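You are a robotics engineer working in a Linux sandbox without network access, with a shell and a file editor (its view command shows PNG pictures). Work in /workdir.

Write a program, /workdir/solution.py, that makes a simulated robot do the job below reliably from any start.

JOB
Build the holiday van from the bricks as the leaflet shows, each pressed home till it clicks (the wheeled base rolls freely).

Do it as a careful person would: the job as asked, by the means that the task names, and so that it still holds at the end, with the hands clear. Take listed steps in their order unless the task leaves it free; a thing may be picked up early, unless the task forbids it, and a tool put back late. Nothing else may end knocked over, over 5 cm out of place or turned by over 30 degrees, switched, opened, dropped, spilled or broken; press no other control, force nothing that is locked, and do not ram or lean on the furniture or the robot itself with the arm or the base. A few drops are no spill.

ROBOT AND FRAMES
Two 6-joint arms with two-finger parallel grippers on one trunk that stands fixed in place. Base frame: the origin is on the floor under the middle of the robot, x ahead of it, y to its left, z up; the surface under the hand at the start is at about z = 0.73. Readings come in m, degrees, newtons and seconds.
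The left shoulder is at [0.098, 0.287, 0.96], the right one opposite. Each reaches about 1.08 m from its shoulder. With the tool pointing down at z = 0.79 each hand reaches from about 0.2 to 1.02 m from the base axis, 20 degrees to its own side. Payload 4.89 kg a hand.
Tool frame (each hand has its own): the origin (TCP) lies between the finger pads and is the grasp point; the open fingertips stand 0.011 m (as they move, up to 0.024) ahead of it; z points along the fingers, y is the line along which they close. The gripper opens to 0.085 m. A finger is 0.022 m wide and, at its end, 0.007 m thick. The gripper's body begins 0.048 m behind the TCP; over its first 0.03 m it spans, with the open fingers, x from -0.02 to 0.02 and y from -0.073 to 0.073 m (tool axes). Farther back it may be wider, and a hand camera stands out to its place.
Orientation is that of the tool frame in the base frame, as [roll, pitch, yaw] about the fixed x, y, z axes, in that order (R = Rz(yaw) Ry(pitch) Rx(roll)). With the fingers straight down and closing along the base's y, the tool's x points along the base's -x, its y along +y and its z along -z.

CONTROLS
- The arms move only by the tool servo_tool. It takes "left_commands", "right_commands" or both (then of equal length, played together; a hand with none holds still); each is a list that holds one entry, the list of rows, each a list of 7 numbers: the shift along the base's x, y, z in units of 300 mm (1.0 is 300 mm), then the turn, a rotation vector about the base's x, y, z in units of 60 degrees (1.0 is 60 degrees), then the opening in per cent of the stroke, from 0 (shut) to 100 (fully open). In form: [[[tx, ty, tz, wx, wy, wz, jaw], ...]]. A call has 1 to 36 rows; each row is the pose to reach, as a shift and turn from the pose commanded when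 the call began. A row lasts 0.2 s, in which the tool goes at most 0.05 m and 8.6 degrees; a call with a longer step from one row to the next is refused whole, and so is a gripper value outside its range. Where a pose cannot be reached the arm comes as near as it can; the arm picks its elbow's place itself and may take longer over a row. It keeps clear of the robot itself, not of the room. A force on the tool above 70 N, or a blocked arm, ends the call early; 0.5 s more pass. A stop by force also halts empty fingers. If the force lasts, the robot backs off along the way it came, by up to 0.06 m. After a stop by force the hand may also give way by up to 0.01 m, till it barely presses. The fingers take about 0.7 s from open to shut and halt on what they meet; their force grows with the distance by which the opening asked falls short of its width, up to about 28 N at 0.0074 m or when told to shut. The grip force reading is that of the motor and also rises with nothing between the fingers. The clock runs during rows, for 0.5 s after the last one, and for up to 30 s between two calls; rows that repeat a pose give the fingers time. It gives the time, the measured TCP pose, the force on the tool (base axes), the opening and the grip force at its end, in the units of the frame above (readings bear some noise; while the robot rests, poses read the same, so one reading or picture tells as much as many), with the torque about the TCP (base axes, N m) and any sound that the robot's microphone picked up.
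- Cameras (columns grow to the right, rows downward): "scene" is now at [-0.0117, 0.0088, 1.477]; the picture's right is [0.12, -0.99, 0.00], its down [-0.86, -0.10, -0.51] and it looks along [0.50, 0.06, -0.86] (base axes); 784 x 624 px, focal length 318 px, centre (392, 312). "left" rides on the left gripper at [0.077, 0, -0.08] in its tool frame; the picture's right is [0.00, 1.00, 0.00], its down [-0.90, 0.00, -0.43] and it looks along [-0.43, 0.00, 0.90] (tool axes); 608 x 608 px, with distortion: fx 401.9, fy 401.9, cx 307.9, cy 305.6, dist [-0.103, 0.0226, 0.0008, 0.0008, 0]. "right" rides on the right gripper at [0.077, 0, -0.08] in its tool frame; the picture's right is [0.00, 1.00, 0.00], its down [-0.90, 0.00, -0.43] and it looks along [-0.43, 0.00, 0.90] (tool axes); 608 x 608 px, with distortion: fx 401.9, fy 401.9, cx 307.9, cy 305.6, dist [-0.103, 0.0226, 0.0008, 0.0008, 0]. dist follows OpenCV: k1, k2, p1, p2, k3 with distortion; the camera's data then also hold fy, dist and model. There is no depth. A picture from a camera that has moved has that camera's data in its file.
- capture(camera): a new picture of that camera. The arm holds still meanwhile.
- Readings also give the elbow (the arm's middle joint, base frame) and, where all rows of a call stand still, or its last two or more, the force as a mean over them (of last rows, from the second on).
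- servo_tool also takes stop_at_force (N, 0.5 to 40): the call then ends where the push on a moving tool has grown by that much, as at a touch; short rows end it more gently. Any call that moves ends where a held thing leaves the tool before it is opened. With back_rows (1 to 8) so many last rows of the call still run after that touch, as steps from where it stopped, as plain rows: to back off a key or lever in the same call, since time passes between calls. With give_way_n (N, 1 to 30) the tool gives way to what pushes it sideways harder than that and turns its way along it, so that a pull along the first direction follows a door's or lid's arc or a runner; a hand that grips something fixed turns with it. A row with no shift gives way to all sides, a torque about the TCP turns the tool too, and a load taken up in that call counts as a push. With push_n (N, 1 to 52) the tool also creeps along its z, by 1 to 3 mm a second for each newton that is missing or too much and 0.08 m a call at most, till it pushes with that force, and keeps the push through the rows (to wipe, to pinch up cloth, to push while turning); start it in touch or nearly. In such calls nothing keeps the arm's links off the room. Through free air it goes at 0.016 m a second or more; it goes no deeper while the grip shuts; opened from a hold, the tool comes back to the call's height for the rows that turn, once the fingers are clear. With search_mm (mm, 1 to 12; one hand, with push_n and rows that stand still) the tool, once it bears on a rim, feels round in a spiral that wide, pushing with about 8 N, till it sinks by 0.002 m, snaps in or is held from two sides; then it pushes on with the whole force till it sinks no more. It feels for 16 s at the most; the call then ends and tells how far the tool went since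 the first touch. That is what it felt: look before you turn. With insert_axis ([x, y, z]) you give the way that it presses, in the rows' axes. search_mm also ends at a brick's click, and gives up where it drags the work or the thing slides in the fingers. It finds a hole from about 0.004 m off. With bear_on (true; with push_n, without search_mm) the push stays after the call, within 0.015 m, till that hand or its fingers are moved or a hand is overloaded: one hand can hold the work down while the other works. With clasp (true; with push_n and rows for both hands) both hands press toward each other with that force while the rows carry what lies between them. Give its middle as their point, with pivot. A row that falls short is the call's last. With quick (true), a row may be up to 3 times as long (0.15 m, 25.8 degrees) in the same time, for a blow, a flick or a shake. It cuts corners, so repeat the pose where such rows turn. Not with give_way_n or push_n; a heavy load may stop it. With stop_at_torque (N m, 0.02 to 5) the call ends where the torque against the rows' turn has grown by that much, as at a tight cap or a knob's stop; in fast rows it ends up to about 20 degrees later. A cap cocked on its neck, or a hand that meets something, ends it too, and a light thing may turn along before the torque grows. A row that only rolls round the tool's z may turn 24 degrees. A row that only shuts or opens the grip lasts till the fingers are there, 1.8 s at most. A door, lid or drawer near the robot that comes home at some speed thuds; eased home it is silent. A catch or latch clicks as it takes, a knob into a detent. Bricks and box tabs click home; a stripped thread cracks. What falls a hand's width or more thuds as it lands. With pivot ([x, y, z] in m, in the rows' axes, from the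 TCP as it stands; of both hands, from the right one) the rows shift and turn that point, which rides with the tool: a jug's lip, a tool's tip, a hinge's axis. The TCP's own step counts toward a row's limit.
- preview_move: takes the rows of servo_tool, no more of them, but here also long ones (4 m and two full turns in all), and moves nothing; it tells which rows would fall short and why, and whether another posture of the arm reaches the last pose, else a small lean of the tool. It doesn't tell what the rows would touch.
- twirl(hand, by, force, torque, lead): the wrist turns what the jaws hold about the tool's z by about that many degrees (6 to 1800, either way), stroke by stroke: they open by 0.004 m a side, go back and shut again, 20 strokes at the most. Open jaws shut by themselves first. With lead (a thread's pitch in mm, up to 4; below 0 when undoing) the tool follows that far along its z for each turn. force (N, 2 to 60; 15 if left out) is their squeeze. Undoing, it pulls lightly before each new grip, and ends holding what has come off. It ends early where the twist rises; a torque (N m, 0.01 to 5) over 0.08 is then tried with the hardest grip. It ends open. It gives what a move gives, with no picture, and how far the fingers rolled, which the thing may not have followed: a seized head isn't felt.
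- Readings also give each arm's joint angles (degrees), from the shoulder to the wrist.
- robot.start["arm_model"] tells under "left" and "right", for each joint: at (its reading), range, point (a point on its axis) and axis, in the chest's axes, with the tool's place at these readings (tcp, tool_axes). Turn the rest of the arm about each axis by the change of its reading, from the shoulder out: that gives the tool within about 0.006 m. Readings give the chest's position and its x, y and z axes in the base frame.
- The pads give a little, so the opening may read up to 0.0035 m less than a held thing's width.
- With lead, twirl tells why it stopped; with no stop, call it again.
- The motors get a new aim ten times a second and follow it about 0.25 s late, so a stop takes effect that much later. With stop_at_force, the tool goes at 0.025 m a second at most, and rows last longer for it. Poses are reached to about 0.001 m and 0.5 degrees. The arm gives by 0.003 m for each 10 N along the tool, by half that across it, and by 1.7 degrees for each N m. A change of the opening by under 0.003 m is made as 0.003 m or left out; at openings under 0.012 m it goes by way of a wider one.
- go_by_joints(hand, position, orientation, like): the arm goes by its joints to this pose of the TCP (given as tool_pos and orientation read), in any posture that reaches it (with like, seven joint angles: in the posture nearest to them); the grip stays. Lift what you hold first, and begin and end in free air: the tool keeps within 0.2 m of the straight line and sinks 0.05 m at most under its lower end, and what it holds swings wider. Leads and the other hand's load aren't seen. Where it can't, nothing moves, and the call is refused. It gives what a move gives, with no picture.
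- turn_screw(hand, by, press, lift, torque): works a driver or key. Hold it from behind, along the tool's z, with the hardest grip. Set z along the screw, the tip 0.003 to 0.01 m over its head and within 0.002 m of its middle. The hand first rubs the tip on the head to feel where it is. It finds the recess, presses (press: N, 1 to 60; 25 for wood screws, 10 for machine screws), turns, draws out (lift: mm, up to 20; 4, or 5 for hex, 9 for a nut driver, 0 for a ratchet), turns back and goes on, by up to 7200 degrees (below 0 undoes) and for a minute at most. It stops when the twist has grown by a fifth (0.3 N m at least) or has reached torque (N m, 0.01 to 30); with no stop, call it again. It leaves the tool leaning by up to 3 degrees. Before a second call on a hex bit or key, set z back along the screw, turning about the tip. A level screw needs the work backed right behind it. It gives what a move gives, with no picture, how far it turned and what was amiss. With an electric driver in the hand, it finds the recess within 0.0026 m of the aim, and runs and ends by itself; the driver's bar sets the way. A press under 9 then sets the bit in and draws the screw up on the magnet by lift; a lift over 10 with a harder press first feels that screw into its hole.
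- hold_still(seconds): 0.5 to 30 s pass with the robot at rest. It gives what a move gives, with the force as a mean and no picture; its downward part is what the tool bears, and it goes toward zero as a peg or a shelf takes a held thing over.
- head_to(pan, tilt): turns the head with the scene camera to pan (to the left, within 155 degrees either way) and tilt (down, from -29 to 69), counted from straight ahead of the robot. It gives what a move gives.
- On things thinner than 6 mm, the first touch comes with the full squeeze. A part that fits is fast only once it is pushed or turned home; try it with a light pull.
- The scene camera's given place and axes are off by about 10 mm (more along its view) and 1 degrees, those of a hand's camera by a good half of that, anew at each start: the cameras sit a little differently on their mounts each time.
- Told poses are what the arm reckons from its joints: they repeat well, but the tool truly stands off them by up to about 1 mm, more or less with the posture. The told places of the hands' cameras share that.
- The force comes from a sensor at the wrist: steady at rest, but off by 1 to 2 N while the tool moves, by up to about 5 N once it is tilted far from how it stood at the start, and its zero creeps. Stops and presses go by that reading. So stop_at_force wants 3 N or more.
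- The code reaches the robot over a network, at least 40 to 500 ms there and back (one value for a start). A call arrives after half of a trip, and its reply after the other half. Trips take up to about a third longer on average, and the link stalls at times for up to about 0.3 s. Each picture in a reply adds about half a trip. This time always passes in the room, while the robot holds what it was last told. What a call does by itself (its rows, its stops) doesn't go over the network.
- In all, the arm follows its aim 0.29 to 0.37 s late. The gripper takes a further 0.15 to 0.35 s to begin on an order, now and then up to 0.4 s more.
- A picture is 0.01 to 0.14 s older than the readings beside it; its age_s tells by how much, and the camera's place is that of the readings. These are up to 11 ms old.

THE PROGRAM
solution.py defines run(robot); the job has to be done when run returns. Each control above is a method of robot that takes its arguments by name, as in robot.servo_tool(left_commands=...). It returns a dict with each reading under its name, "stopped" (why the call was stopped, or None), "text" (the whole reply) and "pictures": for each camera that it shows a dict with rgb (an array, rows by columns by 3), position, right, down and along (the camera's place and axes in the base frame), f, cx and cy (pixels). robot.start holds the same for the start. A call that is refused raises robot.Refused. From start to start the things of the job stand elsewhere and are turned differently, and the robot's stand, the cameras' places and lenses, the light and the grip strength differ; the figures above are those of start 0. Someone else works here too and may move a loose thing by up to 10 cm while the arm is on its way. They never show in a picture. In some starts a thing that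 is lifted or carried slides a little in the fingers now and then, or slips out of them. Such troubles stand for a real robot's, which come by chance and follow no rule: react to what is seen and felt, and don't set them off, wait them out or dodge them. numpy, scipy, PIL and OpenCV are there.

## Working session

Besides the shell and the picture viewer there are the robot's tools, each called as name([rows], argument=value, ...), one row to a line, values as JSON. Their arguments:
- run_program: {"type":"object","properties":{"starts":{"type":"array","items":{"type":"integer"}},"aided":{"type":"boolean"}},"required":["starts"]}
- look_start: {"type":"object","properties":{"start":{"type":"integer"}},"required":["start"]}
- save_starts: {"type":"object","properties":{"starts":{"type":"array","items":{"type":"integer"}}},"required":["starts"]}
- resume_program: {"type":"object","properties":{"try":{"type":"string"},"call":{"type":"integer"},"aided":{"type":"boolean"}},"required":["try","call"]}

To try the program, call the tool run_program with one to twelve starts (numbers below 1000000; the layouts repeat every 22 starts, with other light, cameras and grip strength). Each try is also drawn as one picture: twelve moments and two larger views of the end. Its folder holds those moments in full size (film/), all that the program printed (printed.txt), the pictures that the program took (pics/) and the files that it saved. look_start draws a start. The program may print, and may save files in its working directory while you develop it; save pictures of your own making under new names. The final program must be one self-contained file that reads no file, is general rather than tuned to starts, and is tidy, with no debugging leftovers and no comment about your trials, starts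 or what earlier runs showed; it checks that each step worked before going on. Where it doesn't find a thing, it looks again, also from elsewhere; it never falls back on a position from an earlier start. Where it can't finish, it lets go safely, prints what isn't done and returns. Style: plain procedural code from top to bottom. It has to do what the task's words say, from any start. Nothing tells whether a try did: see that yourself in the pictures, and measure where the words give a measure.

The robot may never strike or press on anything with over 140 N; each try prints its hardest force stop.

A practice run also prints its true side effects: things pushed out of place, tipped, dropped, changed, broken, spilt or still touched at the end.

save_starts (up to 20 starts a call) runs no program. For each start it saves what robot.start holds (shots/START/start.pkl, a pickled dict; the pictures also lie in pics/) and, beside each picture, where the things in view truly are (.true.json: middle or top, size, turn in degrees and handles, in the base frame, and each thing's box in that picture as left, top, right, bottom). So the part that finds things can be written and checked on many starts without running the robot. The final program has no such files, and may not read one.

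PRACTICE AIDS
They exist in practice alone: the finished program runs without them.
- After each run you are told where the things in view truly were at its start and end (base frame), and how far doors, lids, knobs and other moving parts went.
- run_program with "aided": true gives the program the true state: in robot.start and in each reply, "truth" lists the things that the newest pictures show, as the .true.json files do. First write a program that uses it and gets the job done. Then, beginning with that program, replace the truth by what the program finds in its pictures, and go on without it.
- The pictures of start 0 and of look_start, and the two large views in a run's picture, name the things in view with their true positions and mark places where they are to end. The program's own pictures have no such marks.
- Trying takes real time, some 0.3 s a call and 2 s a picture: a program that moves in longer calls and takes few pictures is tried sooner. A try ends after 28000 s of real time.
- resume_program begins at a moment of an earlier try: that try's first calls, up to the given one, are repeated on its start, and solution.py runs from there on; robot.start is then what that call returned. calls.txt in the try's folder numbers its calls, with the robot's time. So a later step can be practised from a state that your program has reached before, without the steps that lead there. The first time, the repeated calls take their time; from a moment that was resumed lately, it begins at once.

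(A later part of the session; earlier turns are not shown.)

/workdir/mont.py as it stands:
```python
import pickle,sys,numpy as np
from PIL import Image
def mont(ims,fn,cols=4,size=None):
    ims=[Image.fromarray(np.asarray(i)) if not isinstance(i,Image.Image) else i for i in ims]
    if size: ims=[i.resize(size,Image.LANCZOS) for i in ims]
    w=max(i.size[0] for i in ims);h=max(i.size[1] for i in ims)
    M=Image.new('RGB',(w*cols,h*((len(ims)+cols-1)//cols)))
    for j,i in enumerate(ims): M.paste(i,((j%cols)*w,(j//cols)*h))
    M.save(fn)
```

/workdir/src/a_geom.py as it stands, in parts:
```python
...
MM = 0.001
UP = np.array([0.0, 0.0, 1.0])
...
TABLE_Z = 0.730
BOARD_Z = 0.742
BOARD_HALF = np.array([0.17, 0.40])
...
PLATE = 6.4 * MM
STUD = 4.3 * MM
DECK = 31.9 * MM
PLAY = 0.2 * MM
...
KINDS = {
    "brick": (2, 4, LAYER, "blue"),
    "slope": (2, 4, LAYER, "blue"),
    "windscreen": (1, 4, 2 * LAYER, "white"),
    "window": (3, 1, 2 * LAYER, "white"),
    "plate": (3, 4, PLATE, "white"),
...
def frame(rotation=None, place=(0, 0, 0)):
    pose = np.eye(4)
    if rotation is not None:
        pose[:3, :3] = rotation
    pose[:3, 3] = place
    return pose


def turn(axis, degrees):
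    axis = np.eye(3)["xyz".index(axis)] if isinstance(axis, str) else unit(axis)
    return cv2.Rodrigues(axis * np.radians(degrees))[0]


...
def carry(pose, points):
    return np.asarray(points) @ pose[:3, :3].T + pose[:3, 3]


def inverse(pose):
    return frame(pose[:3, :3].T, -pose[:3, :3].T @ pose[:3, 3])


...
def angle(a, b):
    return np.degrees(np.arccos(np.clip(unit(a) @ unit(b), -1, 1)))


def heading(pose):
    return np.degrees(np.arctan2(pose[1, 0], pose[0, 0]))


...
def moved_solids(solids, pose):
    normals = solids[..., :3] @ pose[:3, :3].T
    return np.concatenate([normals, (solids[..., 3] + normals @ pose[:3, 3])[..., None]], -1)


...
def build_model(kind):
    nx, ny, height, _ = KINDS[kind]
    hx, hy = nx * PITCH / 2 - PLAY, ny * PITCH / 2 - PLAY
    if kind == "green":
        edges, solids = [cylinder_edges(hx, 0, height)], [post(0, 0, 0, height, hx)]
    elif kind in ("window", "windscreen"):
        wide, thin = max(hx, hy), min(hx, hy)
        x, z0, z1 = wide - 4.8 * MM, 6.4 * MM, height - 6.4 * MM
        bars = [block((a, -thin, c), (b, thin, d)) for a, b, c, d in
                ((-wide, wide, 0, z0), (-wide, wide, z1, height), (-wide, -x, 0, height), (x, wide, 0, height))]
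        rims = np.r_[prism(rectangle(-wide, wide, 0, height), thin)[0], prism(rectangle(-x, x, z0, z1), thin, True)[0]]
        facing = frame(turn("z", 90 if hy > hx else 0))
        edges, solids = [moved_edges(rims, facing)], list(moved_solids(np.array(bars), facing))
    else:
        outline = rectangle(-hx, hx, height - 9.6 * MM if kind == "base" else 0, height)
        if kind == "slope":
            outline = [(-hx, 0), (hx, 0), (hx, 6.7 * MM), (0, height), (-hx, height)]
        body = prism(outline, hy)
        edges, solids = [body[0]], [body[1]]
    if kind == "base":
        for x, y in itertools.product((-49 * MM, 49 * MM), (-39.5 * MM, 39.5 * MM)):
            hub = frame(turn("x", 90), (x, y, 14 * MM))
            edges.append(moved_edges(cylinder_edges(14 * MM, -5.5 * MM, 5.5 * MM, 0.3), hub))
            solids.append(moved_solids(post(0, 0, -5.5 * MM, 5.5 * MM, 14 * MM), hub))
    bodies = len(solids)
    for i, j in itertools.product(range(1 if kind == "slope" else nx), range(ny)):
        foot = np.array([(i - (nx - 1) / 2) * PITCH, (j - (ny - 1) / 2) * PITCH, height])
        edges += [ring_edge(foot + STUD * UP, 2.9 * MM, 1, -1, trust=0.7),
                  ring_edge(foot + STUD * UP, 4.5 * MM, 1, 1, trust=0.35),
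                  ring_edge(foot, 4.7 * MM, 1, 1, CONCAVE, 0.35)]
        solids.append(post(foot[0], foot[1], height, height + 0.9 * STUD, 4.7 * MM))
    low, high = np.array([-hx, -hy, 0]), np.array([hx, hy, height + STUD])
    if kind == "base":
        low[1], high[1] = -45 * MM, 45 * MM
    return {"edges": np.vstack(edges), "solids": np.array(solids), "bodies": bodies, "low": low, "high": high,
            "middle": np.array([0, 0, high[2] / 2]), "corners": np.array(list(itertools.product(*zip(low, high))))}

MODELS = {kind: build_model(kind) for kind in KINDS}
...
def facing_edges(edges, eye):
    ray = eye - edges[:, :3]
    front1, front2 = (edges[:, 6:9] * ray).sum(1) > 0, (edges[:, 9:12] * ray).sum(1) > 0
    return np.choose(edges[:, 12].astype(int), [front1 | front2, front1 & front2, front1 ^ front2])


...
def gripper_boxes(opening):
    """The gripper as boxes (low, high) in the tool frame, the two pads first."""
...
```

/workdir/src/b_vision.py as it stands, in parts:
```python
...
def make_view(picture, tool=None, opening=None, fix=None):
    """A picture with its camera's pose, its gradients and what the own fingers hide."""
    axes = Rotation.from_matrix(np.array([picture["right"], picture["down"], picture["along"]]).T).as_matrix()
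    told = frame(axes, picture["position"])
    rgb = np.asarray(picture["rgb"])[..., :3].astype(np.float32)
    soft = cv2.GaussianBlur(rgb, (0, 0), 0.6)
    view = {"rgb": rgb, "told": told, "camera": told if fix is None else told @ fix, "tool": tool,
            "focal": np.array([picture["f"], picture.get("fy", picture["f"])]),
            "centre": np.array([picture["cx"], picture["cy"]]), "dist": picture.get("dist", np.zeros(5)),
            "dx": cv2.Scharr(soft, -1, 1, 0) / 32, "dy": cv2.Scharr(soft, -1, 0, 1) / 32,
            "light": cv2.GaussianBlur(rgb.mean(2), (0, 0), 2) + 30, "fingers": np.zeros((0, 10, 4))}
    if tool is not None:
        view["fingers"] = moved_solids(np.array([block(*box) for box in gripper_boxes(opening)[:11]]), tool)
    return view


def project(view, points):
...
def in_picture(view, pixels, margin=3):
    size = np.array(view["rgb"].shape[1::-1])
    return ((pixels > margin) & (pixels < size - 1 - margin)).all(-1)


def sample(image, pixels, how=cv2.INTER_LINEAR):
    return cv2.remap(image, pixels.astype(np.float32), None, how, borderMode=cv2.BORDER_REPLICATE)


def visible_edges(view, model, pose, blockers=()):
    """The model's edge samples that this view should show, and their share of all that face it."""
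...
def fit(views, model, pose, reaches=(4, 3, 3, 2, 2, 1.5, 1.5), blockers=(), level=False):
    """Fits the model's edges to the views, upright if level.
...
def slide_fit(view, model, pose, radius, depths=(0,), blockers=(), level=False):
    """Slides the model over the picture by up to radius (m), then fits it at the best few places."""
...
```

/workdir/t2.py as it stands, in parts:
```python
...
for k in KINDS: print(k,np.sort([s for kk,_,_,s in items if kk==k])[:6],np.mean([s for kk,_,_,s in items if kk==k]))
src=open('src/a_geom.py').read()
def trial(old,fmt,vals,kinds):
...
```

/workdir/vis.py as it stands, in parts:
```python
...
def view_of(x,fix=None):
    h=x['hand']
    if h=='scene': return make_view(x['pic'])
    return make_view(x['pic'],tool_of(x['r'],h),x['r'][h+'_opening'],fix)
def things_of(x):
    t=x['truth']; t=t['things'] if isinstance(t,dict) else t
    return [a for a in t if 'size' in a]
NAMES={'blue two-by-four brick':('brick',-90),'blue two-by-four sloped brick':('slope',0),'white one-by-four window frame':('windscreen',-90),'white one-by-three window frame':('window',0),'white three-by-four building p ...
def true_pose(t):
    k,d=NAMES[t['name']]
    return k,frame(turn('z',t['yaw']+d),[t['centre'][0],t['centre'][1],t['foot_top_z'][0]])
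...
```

View /workdir/pics/a.png

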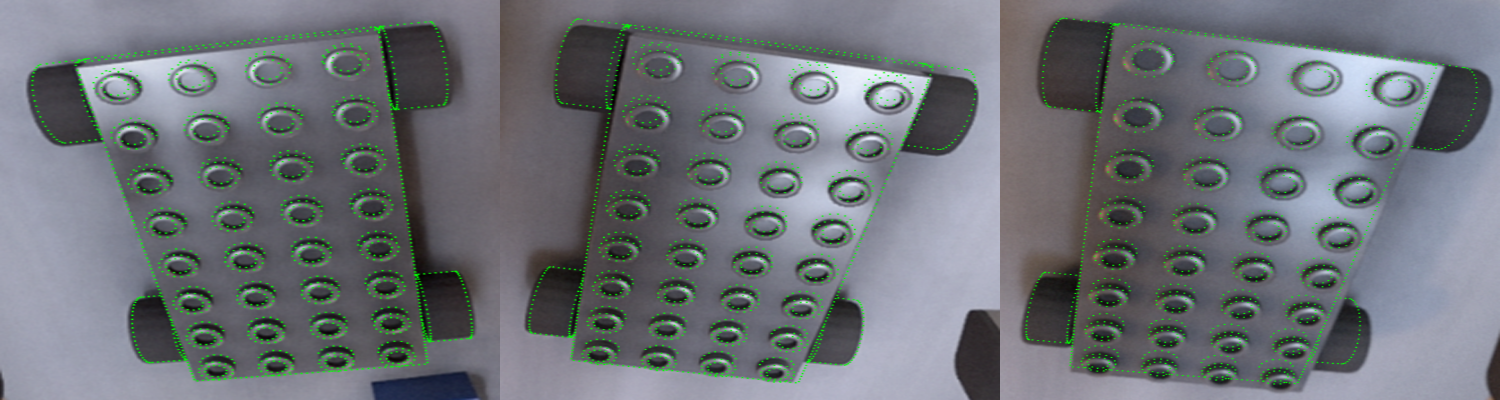

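```bash
cd /workdir; python3 - <<'E'
s=open('src/a_geom.py').read()
for a,b in (('STUD = 4.3','STUD = 4.25'),('STUD * UP, 4.5','STUD * UP, 4.55'),('(0, height), (-hx','(-PLAY, height), (-hx'),('(hx, 6.7 * MM)','(hx, 6.8 * MM)'),('height - 6.4 * MM','height - 6.1 * MM'),('height - 9.6 * MM if','height - 9.8 * MM if')):
    assert a in s; s=s.replace(a,b)
open('src/a_geom.py','w').write(s)
E
cat >> src/b_vision.py <<'E'


def locate(view, model, pose, radius, depth=0.0, blockers=(), level=False):
    """Finds the model near a guess that may be off by radius across the view and by depth along it."""
    depths = np.linspace(-depth, depth, 1 + 2 * int(np.ceil(depth / (3 * MM))))
    best = slide_fit(view, model, pose, radius, depths, blockers, level)
    outline = dict(model, edges=model["edges"][model["edges"][:, 13] > 1.3 * MM])
    for _ in range(3):
        if best["support"] > 0.8:
            break
        rough = fit([view], outline, best["pose"], (7, 6, 5, 4), blockers, level)["pose"]
        again = max(fit([view], model, rough, blockers=blockers, level=level),
                    slide_fit(view, model, best["pose"], 2.4 * MM, (-3 * MM, 0, 3 * MM), blockers, level),
                    key=lambda result: result["support"])
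        if again["support"] < best["support"] + 0.01:
            break
        best = again
    return best
E
cat > src/c_detect.py <<'E'


# ---------------------------------------------------------------- finding the board and the parts

def find_board(view):
    """The pose of the grey board on the wooden table, and how well it stands out."""
    cell = 5 * MM
    x, y = np.meshgrid(np.arange(-0.2, 1.5, cell), np.arange(-0.95, 0.95, cell))
    pixels = project(view, np.stack([x, y, 0 * x + BOARD_Z], -1))
    rgb = sample(view["rgb"], pixels) + 10
    warmth, light = np.log(rgb[..., 0] / rgb[..., 2]), rgb.mean(2)
    grey = np.clip((0.55 - warmth) / 0.3, 0, 1) * np.clip((light - 50) / 30, 0, 1) * in_picture(view, pixels)
    wood = np.clip((warmth - 0.35) / 0.3, 0, 1) * in_picture(view, pixels)
    u, v = np.meshgrid(*[np.arange(-100, 101) * cell] * 2)
    best = (-1, None)
    for yaw in np.arange(-90, 90, 1.5):
        c, s = np.cos(np.radians(yaw)), np.sin(np.radians(yaw))
        out = np.maximum(np.abs(c * u + s * v) - BOARD_HALF[0], np.abs(c * v - s * u) - BOARD_HALF[1])
        inner, rim, outer = ((mask / mask.sum()).astype(np.float32) for mask in
                             (out < 0, (out < 0) & (out > -0.025), (out > 0) & (out < 0.025)))
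        score = (cv2.filter2D(grey.astype(np.float32), -1, inner + rim - outer, borderType=cv2.BORDER_CONSTANT) +
                 cv2.filter2D(wood.astype(np.float32), -1, outer - rim, borderType=cv2.BORDER_CONSTANT)) / 3
        at = score.argmax()
        if score.flat[at] > best[0]:
            best = (float(score.flat[at]), frame(turn("z", yaw), (x.flat[at], y.flat[at], BOARD_Z)))
    return best[1], best[0]


def board_outside(board, points):
    """How far the points lie outside the board's outline (below 0 on the board)."""
    return (np.abs(carry(inverse(board), points)[..., :2]) - BOARD_HALF).max(-1)


def top_view(view, board, margin):
    """The view as a camera at the same place would see it straight down, one pixel to the millimetre."""
    eye = carry(inverse(board), view["camera"][:3, 3])
    height = eye[2] - 12 * MM
    half = BOARD_HALF + margin
    low, high = np.maximum(-half, eye[:2] - 1.5 * height), np.minimum(half, eye[:2] + 1.5 * height)
    x, y = np.meshgrid(np.arange(low[0], high[0], MM), np.arange(high[1], low[1], -MM))
    if min(x.shape) < 40:
        return None
    points = carry(board, np.stack([x, y, 0 * x + 12 * MM], -1))
    pixels = project(view, points)
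    blur = max(0.3, 0.4 * view["focal"][0] * MM / height)
    free = np.ones(view["rgb"].shape[:2], np.uint8)
    if view["tool"] is not None:
        for box in gripper_boxes(view["opening"])[:11]:
            cv2.fillConvexPoly(free, hull(view, carry(view["tool"], list(itertools.product(*box.T)))), 0)
    valid = in_picture(view, pixels) & (sample(cv2.erode(free, np.ones((25, 25))), pixels) > 0)
    top = make_view({"rgb": sample(cv2.GaussianBlur(view["rgb"], (0, 0), blur), pixels, cv2.INTER_CUBIC).clip(0, 255),
                     "position": view["camera"][:3, 3], "right": board[:3, 0], "down": -board[:3, 1], "along": -UP,
                     "f": height / MM, "cx": (eye[0] - low[0]) / MM, "cy": (high[1] - eye[1]) / MM})
    top.update(valid=valid, points=points, on_board=valid & (board_outside(board, points) < -0.01))
    return top


def hull(view, points):
    return cv2.convexHull(np.round(project(view, points)).clip(-5000, 5000).astype(np.int32))


def outline_mask(view, model, pose):
    mask = np.zeros(view["rgb"].shape[:2], np.uint8)
    return cv2.fillConvexPoly(mask, hull(view, carry(pose, model["edges"][::3, :3])), 1)


def disc(size):
    return cv2.getStructuringElement(cv2.MORPH_ELLIPSE, (size, size))


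def colour_masks(top):
    """Which pixels show which of the parts' colours, judged against the grey of the board."""
    rgb = cv2.GaussianBlur(top["rgb"], (0, 0), 0.7) + 6
    grey = np.median(rgb[top["on_board"]], 0) if top["on_board"].sum() > 2000 else np.full(3, 120.0)
    r, g, b = np.log(rgb / grey).astype(np.float32).transpose(2, 0, 1)
    square = np.ones((75, 75), np.uint8)
    bright = b - cv2.dilate(cv2.erode(np.where(top["valid"], b, 9), square), square)
    dim = cv2.erode(cv2.dilate(np.where(top["valid"], g, -9), np.ones((99, 99))), np.ones((99, 99))) - g
    masks = {"blue": (b - r > 0.6) & (b - g > 0.3),
             "red": (r - g > 1.15) & (r - b > 1.0) & (g - b < 0.5) & (r > -0.9),
             "yellow": (g - b > 0.95) & (r - g < 0.75) & (r - g > 0.1) & (r > -0.5),
             "green": (g - r > 0.25) & (g - b > 0.15),
             "white": (bright > 0.2) & (b > 0.05) & (np.abs(r - b) < 0.55),
             "dark": (dim > 0.4) & (np.abs(r - b) < 0.5)}
    return {colour: cv2.morphologyEx((mask & top["valid"]).astype(np.uint8), cv2.MORPH_OPEN, np.ones((2, 2)))
            for colour, mask in masks.items()}


def direction_maps(top):
    """For eight directions, how near each pixel lies to an edge that faces that way."""
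    maps = []
    for arc in np.arange(8) * np.pi / 8:
        across = np.linalg.norm(top["dx"] * np.cos(arc) + top["dy"] * np.sin(arc), axis=2)
        slant = np.linalg.norm(top["dy"] * np.cos(arc) - top["dx"] * np.sin(arc), axis=2)
        contrast = np.maximum(across - 1.5 * slant, 0) / top["light"]
        strength = (contrast ** 2 / (contrast ** 2 + 0.05 ** 2)).astype(np.float32)
        maps.append(cv2.GaussianBlur(cv2.dilate(strength, disc(3)), (0, 0), 1.0))
    maps = np.array(maps)
    maps = np.where(top["valid"], maps - 0.4 * maps.mean(0) - 0.15, 0)
    return np.pad(maps, ((0, 0), (120, 120), (120, 120))).astype(np.float32)


def resting_turns(kind, thorough):
    """The ways in which a part may lie: upright; if thorough also leaning, on a side or on its head."""
    nx, ny, _, _ = KINDS[kind]
    period = 360 if kind == "slope" else 90 if nx == ny else 180
    step = 3 if kind == "base" else 10 if thorough else 5
    upright = [turn("z", yaw) for yaw in np.arange(0, period, step)]
    if not thorough:
        return np.array(upright)
    leans = [turn(turn("z", way)[:, 0], lean) for lean, ways in ((18, 8), (32, 12)) for way in np.arange(ways) * 360 / ways]
    sides = [turn("y", -90), turn("x", 90), turn("x", 180)] + ([turn("y", 90), turn("y", 142), turn("x", -90)] if kind == "slope" else [])
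    return np.array([lean @ one for lean in leans for one in upright] +
                    [turn("z", yaw) @ side for side in sides for yaw in range(0, 360, 8)])


def template_poses(top, maps, kind, spots, thorough, count):
    """The likeliest poses of a part whose middle shows at one of the spots (pixels)."""
    model, turns = MODELS[kind], resting_turns(kind, thorough)
    eye = top["camera"][:3, 3]
    heights = BOARD_Z - ((model["corners"] - model["middle"]) @ turns[:, 2].T).min(0)
    heights -= 8 * MM * (turns[:, 2, 2] < 0.99)

    def on_ray(spot, z):
        ray = top["points"][spot[1], spot[0]] - eye
        return eye + np.multiply.outer((z - eye[2]) / ray[2], ray)

    anchor = spots[np.linalg.norm(spots - spots.mean(0), axis=1).argmin()]
    middles = on_ray(anchor, heights)
    edges = model["edges"][np.random.default_rng(0).permutation(len(model["edges"]))]
    samples = 300 if kind == "base" else 120
    index, weights = [], []
    for rotation, middle in zip(turns, middles):
        shown = edges[facing_edges(edges, (eye - middle) @ rotation + model["middle"])]
        part = shown[:samples]
        points = (part[:, :3] - model["middle"]) @ rotation.T + middle
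        pixels = project(top, points)
        along = project(top, points + MM * part[:, 3:6] @ rotation.T) - pixels
        way = np.round(np.arctan2(along[:, 0], -along[:, 1]) / (np.pi / 8)).astype(int) % 8
        offset = np.round(pixels - anchor).astype(int).clip(-119, 119)
        pad = (0, samples - len(part))
        index.append(np.pad((way * maps.shape[1] + offset[:, 1]) * maps.shape[2] + offset[:, 0], pad))
        weights.append(np.pad(part[:, 13] / MM * np.linalg.norm(along, axis=1) * len(shown) / len(part), pad))
    starts = (spots[:, 1] + 120) * maps.shape[2] + spots[:, 0] + 120
    scores = np.array([w.astype(np.float32) @ maps.take(i[:, None] + starts) for i, w in zip(index, weights)])
    poses = []
    for best in np.argsort(-scores.max(1)):
        middle = on_ray(spots[scores[best].argmax()], heights[best])
        pose = frame(turns[best], middle - turns[best] @ model["middle"])
        if all(pose_gap(kind, pose, other) > 8 * MM for other in poses):
            poses.append(pose)
        if len(poses) == count:
            break
    return poses


def symmetries(kind):
    nx, ny, _, _ = KINDS[kind]
    return [frame(turn("z", yaw)) for yaw in range(0, 360, 360 if kind == "slope" else 90 if nx == ny else 180)]


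def pose_gap(kind, a, b):
    """How far the corners of a part move between two poses, at the least."""
    corners = MODELS[kind]["corners"]
    return min(np.linalg.norm(carry(a @ same, corners) - carry(b, corners), axis=1).max() for same in symmetries(kind))


def middle_of(part):
    return carry(part["pose"], MODELS[part["kind"]]["middle"])


def lowest(kind, pose):
    return carry(pose, MODELS[kind]["edges"][:, :3])[:, 2].min()


def judge(view, top, masks, kind, pose, blockers):
    """Fits a guess and rates it by its edges, its colour and its height."""
    model, colour = MODELS[kind], KINDS[kind][3]
    result = locate(view, model, pose, 1.8 * MM, 6 * MM, blockers) if kind != "base" else \
        locate(view, model, pose, 3 * MM, 6 * MM, blockers, level=True)
    inside = (outline_mask(top, model, result["pose"]) > 0) & top["valid"]
    share = {name: (mask[inside] > 0).mean() if inside.any() else 0 for name, mask in masks.items()}
    foreign = sum(share[name] for name in ("blue", "red", "yellow", "green") if name != colour)
    coloured = share[colour] > (0.03 if kind == "base" else 0.12) and foreign < max(0.1, 0.5 * share[colour])
    resting = -15 * MM < lowest(kind, result["pose"]) - (TABLE_Z + BOARD_Z) / 2 < 25 * MM
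    result.update(kind=kind, rating=result["gain"] if coloured and resting else -np.inf)
    return result


def detect(view, board, kinds, margin=0.07, known=(), near=None, radius=0.15):
    """The parts of the given kinds that the view shows, and the places of blobs that fit none.

    known lists (model, pose) of what is already accounted for.
    """
    top = top_view(view, board, margin)
    if top is None:
        return [], []
    masks, maps = colour_masks(top), direction_maps(top)
    todo = np.ones_like(masks["blue"])
    if near is not None:
        todo &= np.linalg.norm((top["points"] - near)[..., :2], axis=2) < radius
    blockers = []
    for model, pose in known:
        todo &= 1 - cv2.dilate(outline_mask(top, model, pose), disc(7))
        blockers.append(moved_solids(model["solids"][:model["bodies"]], pose))
    parts, riddles = [], []
    for colour in ("blue", "red", "yellow", "green", "dark", "white"):
        choice = [kind for kind in kinds if KINDS[kind][3] == colour]
        left = masks[colour] & todo
        for _ in range(12 if choice else 0):
            joined = cv2.morphologyEx(left & todo, cv2.MORPH_CLOSE, disc(41 if colour == "dark" else 13))
            _, labels, stats, _ = cv2.connectedComponentsWithStats(joined)
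            stats[0, 4] = 0
            if stats[:, 4].max() < (1500 if colour == "dark" else 150):
                break
            blob = (labels == stats[:, 4].argmax()).astype(np.uint8)
            area = cv2.dilate(blob, disc(41 if colour == "dark" else 15)) & todo
            stride = 2 if area.sum() < 20000 else 3
            spots = np.argwhere(area[::stride, ::stride])[:, ::-1] * stride
            best = {"rating": -np.inf, "support": 0}
            for thorough in (False, True):
                if thorough and (best["support"] > 0.68 and best["shown"] > 0.95 or colour == "dark" or area.sum() > 20000):
                    break
                for kind in choice:
                    for pose in template_poses(top, maps, kind, spots, thorough, 4 if thorough else 2):
                        best = max(best, judge(view, top, masks, kind, pose, blockers), key=lambda r: r["rating"])
            if best["rating"] > 25 and best["support"] > 0.5:
                model = MODELS[best["kind"]]
                todo &= 1 - cv2.dilate(outline_mask(top, model, best["pose"]), disc(7))
                blockers.append(moved_solids(model["solids"][:model["bodies"]], best["pose"]))
                parts.append(best)
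            else:
                left &= 1 - blob
                if colour != "dark":
                    riddles.append(top["points"][blob > 0].mean(0))
    return parts, riddles
E
sed -i 's/"tool": tool,$/"tool": tool, "opening": opening,/' src/b_vision.py
cat > t3.py <<'E'
from vis import *
import time,sys
def true_board(x):
    b=[t for t in things_of(x) if 'base' in t['name']][0]
    a=(b['yaw']+180)%180-90
    p=np.array(b['centre'])-turn('z',a)@[0.061,0.102,0];p[2]=BOARD_Z
    return frame(turn('z',a),p)
if __name__=='__main__':
  import json
  for i in range(40):
    s=pickle.load(open(f'shots/{i}/start.pkl','rb')); t0=time.time()
    B,sc=find_board(make_view(s['pictures']['scene']))
    T=true_board({'truth':json.load(open(f'shots/{i}/pics/000_scene.true.json'))})
    print(i,'%.2f'%sc,np.round((B[:2,3]-T[:2,3])*1000),'%.0f'%(heading(B)-heading(T)),end=' | ')
  print(time.time()-t0)
E
python3 t3.py
```

```text
0 0.86 [ 6. -1.] -1 | 1 0.81 [ 12. -90.] 2 | 2 0.80 [ 0. -4.] -0 | 3 0.76 [ 39. -29.] 0 | 4 0.90 [  0. -15.] 0 | 5 0.87 [17. -9.] 1 | 6 0.87 [10. -5.] 0 | 7 0.84 [-16.  11.] 0 | 8 0.88 [ -8. -15.] 1 | 9 0.80 [  0. -15.] 0 | 10 0.79 [ 25. -15.] 0 | 11 0.84 [  0. -10.] 2 | 12 0.82 [ 0. -5.] 0 | 13 0.68 [ -8. -13.] 0 | 14 0.86 [ 5. 10.] 0 | 15 0.82 [-12.   6.] 0 | 16 0.88 [-15.  25.] 0 | 17 0.80 [-16.  14.] 0 | 18 0.72 [-5. 15.] 0 | 19 0.78 [19. -9.] 2 | 20 0.82 [ 7. -2.] 1 | 21 0.89 [20.  0.] 0 | 22 0.83 [ 1. 19.] 0 | 23 0.67 [  32. -115.] 2 | 24 0.75 [30.  6.] 1 | 25 0.75 [14.  1.] 0 | 26 0.83 [15.  5.] 0 | 27 0.93 [-8. -4.] 1 | 28 0.88 [-15.   5.] 0 | 29 0.79 [ 34. -29.] 0 | 30 0.84 [-13.   5.] 1 | 31 0.80 [-15. -15.] 0 | 32 0.88 [10. -5.] 0 | 33 0.83 [-20.  15.] 0 | 34 0.84 [10. 15.] 0 | 35 0.75 [17.  7.] 0 | 36 0.84 [30. 15.] 0 | 37 0.83 [-2. 11.] 0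 | 38 0.89 [-25.  20.] 0 | 39 0.78 [19.  9.] 2 | 1.6567020416259766
```

```bash
cd /workdir; cat > t4.py <<'E'
from vis import *
from t3 import true_board
import time,sys
def score(x,view,parts,riddles,B,verbose=True):
    T=[t for t in things_of(x) if t['name'] in NAMES]; used=set(); msgs=[]
    top=top_view(view,B,0.07)
    for p in parts:
        m=middle_of(p); t=min(T,key=lambda t:np.linalg.norm(m-t['centre'])); e=np.linalg.norm(m-t['centre'])
        k,tp=true_pose(t); tilt=angle(p['pose'][:3,2],UP)
        ok=k==p['kind'] and e<0.016 and abs(tilt-t['tilt'])<6 and (t['tilt']>0 or pose_gap(k,frame(p['pose'][:3,:3]),frame(tp[:3,:3]))<0.006)
        if e<0.03: used.add(id(t))
        if not ok: msgs.append('WRONG %s (true %s tilt %d) e=%.0f tilt=%.0f sup=%.2f gain=%.0f shown=%.2f'%(p['kind'],k,t['tilt'],e*1000,tilt,p['support'],p['gain'],p['shown']))
        else: SUP.append(p['support'])
    for t in T:
        if id(t) in used: continue
        uv=np.round(project(top,np.array(t['centre']))).astype(int)
        V=cv2.erode(top['valid'].astype(np.uint8),disc(61 if 'base' not in t['name'] else 121))
        if 0<=uv[0]<V.shape[1] and 0<=uv[1]<V.shape[0] and V[uv[1],uv[0]]: msgs.append('MISSED %s tilt %d'%(NAMES[t['name']][0],t['tilt']))
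    return msgs
SUP=[];ims=[]
if __name__=='__main__':
  tag=sys.argv[1]
  for f in sorted(glob.glob('runs/00[79]_*/data.pkl')):
    d=pickle.load(open(f,'rb'))['data']; B=true_board(d[0])
    for n,x in enumerate(d):
        if not (x['tag']==tag or tag=='close' and isinstance(x['tag'],dict)): continue
        v=view_of(x); t0=time.time()
        parts,rid=detect(v,B,list(KINDS))
        m=score(x,v,parts,rid,B)
        if m:
            print(f[5:17],n,len(parts),len(rid),'%.1fs'%(time.time()-t0),m,flush=True)
            im=v['rgb'].astype(np.uint8).copy()
            for p in parts:
                for q in project(v,carry(p['pose'],visible_edges(v,MODELS[p['kind']],p['pose'])[0][::2,:3])): im[int(q[1]+.5),int(q[0]+.5)]=(0,255,0)
            for r in rid: cv2.circle(im,tuple(project(v,r).astype(int)),6,(255,0,255),1)
            cv2.putText(im,f[5:17]+' %d'%n,(200,420),0,0.6,(255,255,0)); ims.append(im[:430])
  print(len(SUP),np.percentile(SUP,[0,1,5,50]))
  if ims: mont(ims[:9],'pics/a.png',3)
E
time python3 t4.py survey
```

```text
007_start0/d 1 8 6 32.6s ['WRONG plate (true brick tilt 0) e=21 tilt=12 sup=0.54 gain=147 shown=1.00', 'MISSED yellow tilt 0']
007_start0/d 2 13 4 46.9s ['WRONG brick (true brick tilt 0) e=17 tilt=1 sup=0.77 gain=237 shown=1.00', 'WRONG brick (true brick tilt 0) e=16 tilt=2 sup=0.81 gain=160 shown=0.59', 'WRONG window (true base tilt 0) e=199 tilt=156 sup=0.51 gain=61 shown=1.00', 'WRONG plate (true base tilt 0) e=200 tilt=137 sup=0.54 gain=61 shown=0.85', 'WRONG windscreen (true base tilt 0) e=168 tilt=43 sup=0.55 gain=111 shown=1.00', 'WRONG plate (true base tilt 0) e=128 tilt=47 sup=0.67 gain=139 shown=1.00', 'MISSED yellow tilt 0']
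007_start0/d 15 6 3 24.6s ['WRONG window (true brick tilt 0) e=9 tilt=5 sup=0.63 gain=123 shown=1.00', 'WRONG window (true brick tilt 0) e=17 tilt=13 sup=0.64 gain=105 shown=0.93']
007_start0/d 16 10 5 34.0s ['WRONG green (true green tilt 0) e=12 tilt=7 sup=0.72 gain=52 shown=0.45', 'WRONG plate (true base tilt 0) e=243 tilt=44 sup=0.54 gain=86 shown=1.00']
007_start3/d 1 7 3 20.7s ['WRONG brick (true brick tilt 0) e=12 tilt=13 sup=0.73 gain=207 shown=1.00', 'MISSED yellow tilt 0']
007_start3/d 2 10 6 35.8s ['WRONG windscreen (true brick tilt 0) e=185 tilt=30 sup=0.55 gain=101 shown=0.90']
007_start3/d 15 8 3 26.7s ['WRONG windscreen (true brick tilt 0) e=5 tilt=20 sup=0.74 gain=186 shown=1.00', 'WRONG windscreen (true base tilt 0) e=188 tilt=42 sup=0.55 gain=119 shown=1.00', 'WRONG window (true brick tilt 0) e=23 tilt=31 sup=0.57 gain=100 shown=0.98']
007_start3/d 16 11 6 41.7s ['WRONG red (true red tilt 30) e=12 tilt=38 sup=0.81 gain=48 shown=0.32', 'WRONG windscreen (true brick tilt 0) e=201 tilt=42 sup=0.53 gain=96 shown=1.00', 'WRONG window (true window tilt 0) e=6 tilt=35 sup=0.55 gain=56 shown=0.80']
009_start1/d 1 9 7 32.4s ['WRONG yellow (true brick tilt 90) e=149 tilt=90 sup=0.52 gain=51 shown=1.00', 'WRONG yellow (true brick tilt 90) e=210 tilt=45 sup=0.51 gain=40 shown=1.00', 'WRONG yellow (true brick tilt 90) e=245 tilt=90 sup=0.54 gain=53 shown=1.00', 'WRONG window (true window tilt 0) e=11 tilt=20 sup=0.79 gain=163 shown=1.00', 'MISSED brick tilt 0', 'MISSED yellow tilt 0']
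009_start1/d 2 9 6 39.9s ['WRONG plate (true plate tilt 0) e=6 tilt=13 sup=0.61 gain=206 shown=1.00', 'WRONG windscreen (true windscreen tilt 0) e=4 tilt=87 sup=0.65 gain=137 shown=0.97', 'MISSED yellow tilt 0']
009_start1/d 15 7 1 20.9s ['WRONG brick (true brick tilt 0) e=10 tilt=29 sup=0.50 gain=28 shown=0.27', 'WRONG window (true windscreen tilt 0) e=10 tilt=13 sup=0.76 gain=180 shown=1.00']
009_start13/ 1 12 4 44.5s ['WRONG windscreen (true brick tilt 0) e=43 tilt=22 sup=0.57 gain=118 shown=1.00', 'WRONG window (true plate tilt 0) e=28 tilt=32 sup=0.53 gain=81 shown=1.00', 'WRONG windscreen (true windscreen tilt 0) e=8 tilt=7 sup=0.85 gain=241 shown=1.00', 'WRONG window (true plate tilt 0) e=52 tilt=83 sup=0.60 gain=75 shown=1.00', 'WRONG windscreen (true base tilt 0) e=176 tilt=46 sup=0.54 gain=119 shown=1.00']
009_start13/ 2 13 7 48.4s ['WRONG brick (true slope tilt 0) e=8 tilt=1 sup=0.89 gain=63 shown=0.20', 'WRONG windscreen (true base tilt 0) e=160 tilt=3 sup=0.56 gain=117 shown=1.00', 'WRONG window (true base tilt 0) e=115 tilt=126 sup=0.59 gain=65 shown=0.93', 'WRONG window (true plate tilt 0) e=30 tilt=36 sup=0.52 gain=86 shown=1.00']
009_start13/ 16 7 4 26.1s ['WRONG base (true plate tilt 0) e=42 tilt=0 sup=0.55 gain=205 shown=0.57', 'WRONG plate (true brick tilt 0) e=7 tilt=11 sup=0.50 gain=110 shown=1.00', 'WRONG window (true base tilt 0) e=153 tilt=52 sup=0.54 gain=75 shown=0.80', 'MISSED plate tilt 0']
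009_start13/ 17 10 10 49.7s ['WRONG brick (true green tilt 0) e=185 tilt=97 sup=0.59 gain=88 shown=1.00', 'WRONG window (true plate tilt 0) e=26 tilt=37 sup=0.61 gain=90 shown=0.96']
Still running in the background as job /tmp/bash_jobs.1000/4c55449e113c (pid 2244).
```

```bash
cd /workdir; kill -- -$(cat /tmp/bash_jobs.1000/4c55449e113c/pid) 2>/dev/null
cat > t5.py <<'E'
from vis import *
from t3 import true_board
ims=[]
for f,n in (('007_start0',1),('007_start0',15),('007_start3',15),('009_start1',1),('009_start13',1),('009_start13',16)):
    d=pickle.load(open(f'runs/{f}/data.pkl','rb'))['data']; B=true_board(d[0]); v=view_of(d[n])
    top=top_view(v,B,0.07); M=colour_masks(top)
    im=(top['rgb']*top['valid'][...,None]).astype(np.uint8); m=im//4
    for c,col in (('dark',(120,0,120)),('white',(255,255,255)),('blue',(0,0,255)),('red',(255,0,0)),('yellow',(255,255,0)),('green',(0,255,0))): m[M[c]>0]=col
    ims.append(cv2.resize(np.hstack([im,m]),None,fx=0.6,fy=0.6,interpolation=cv2.INTER_AREA))
mont(ims,'pics/a.png',3)
E
python3 t5.py
```

```text
(no output)
```

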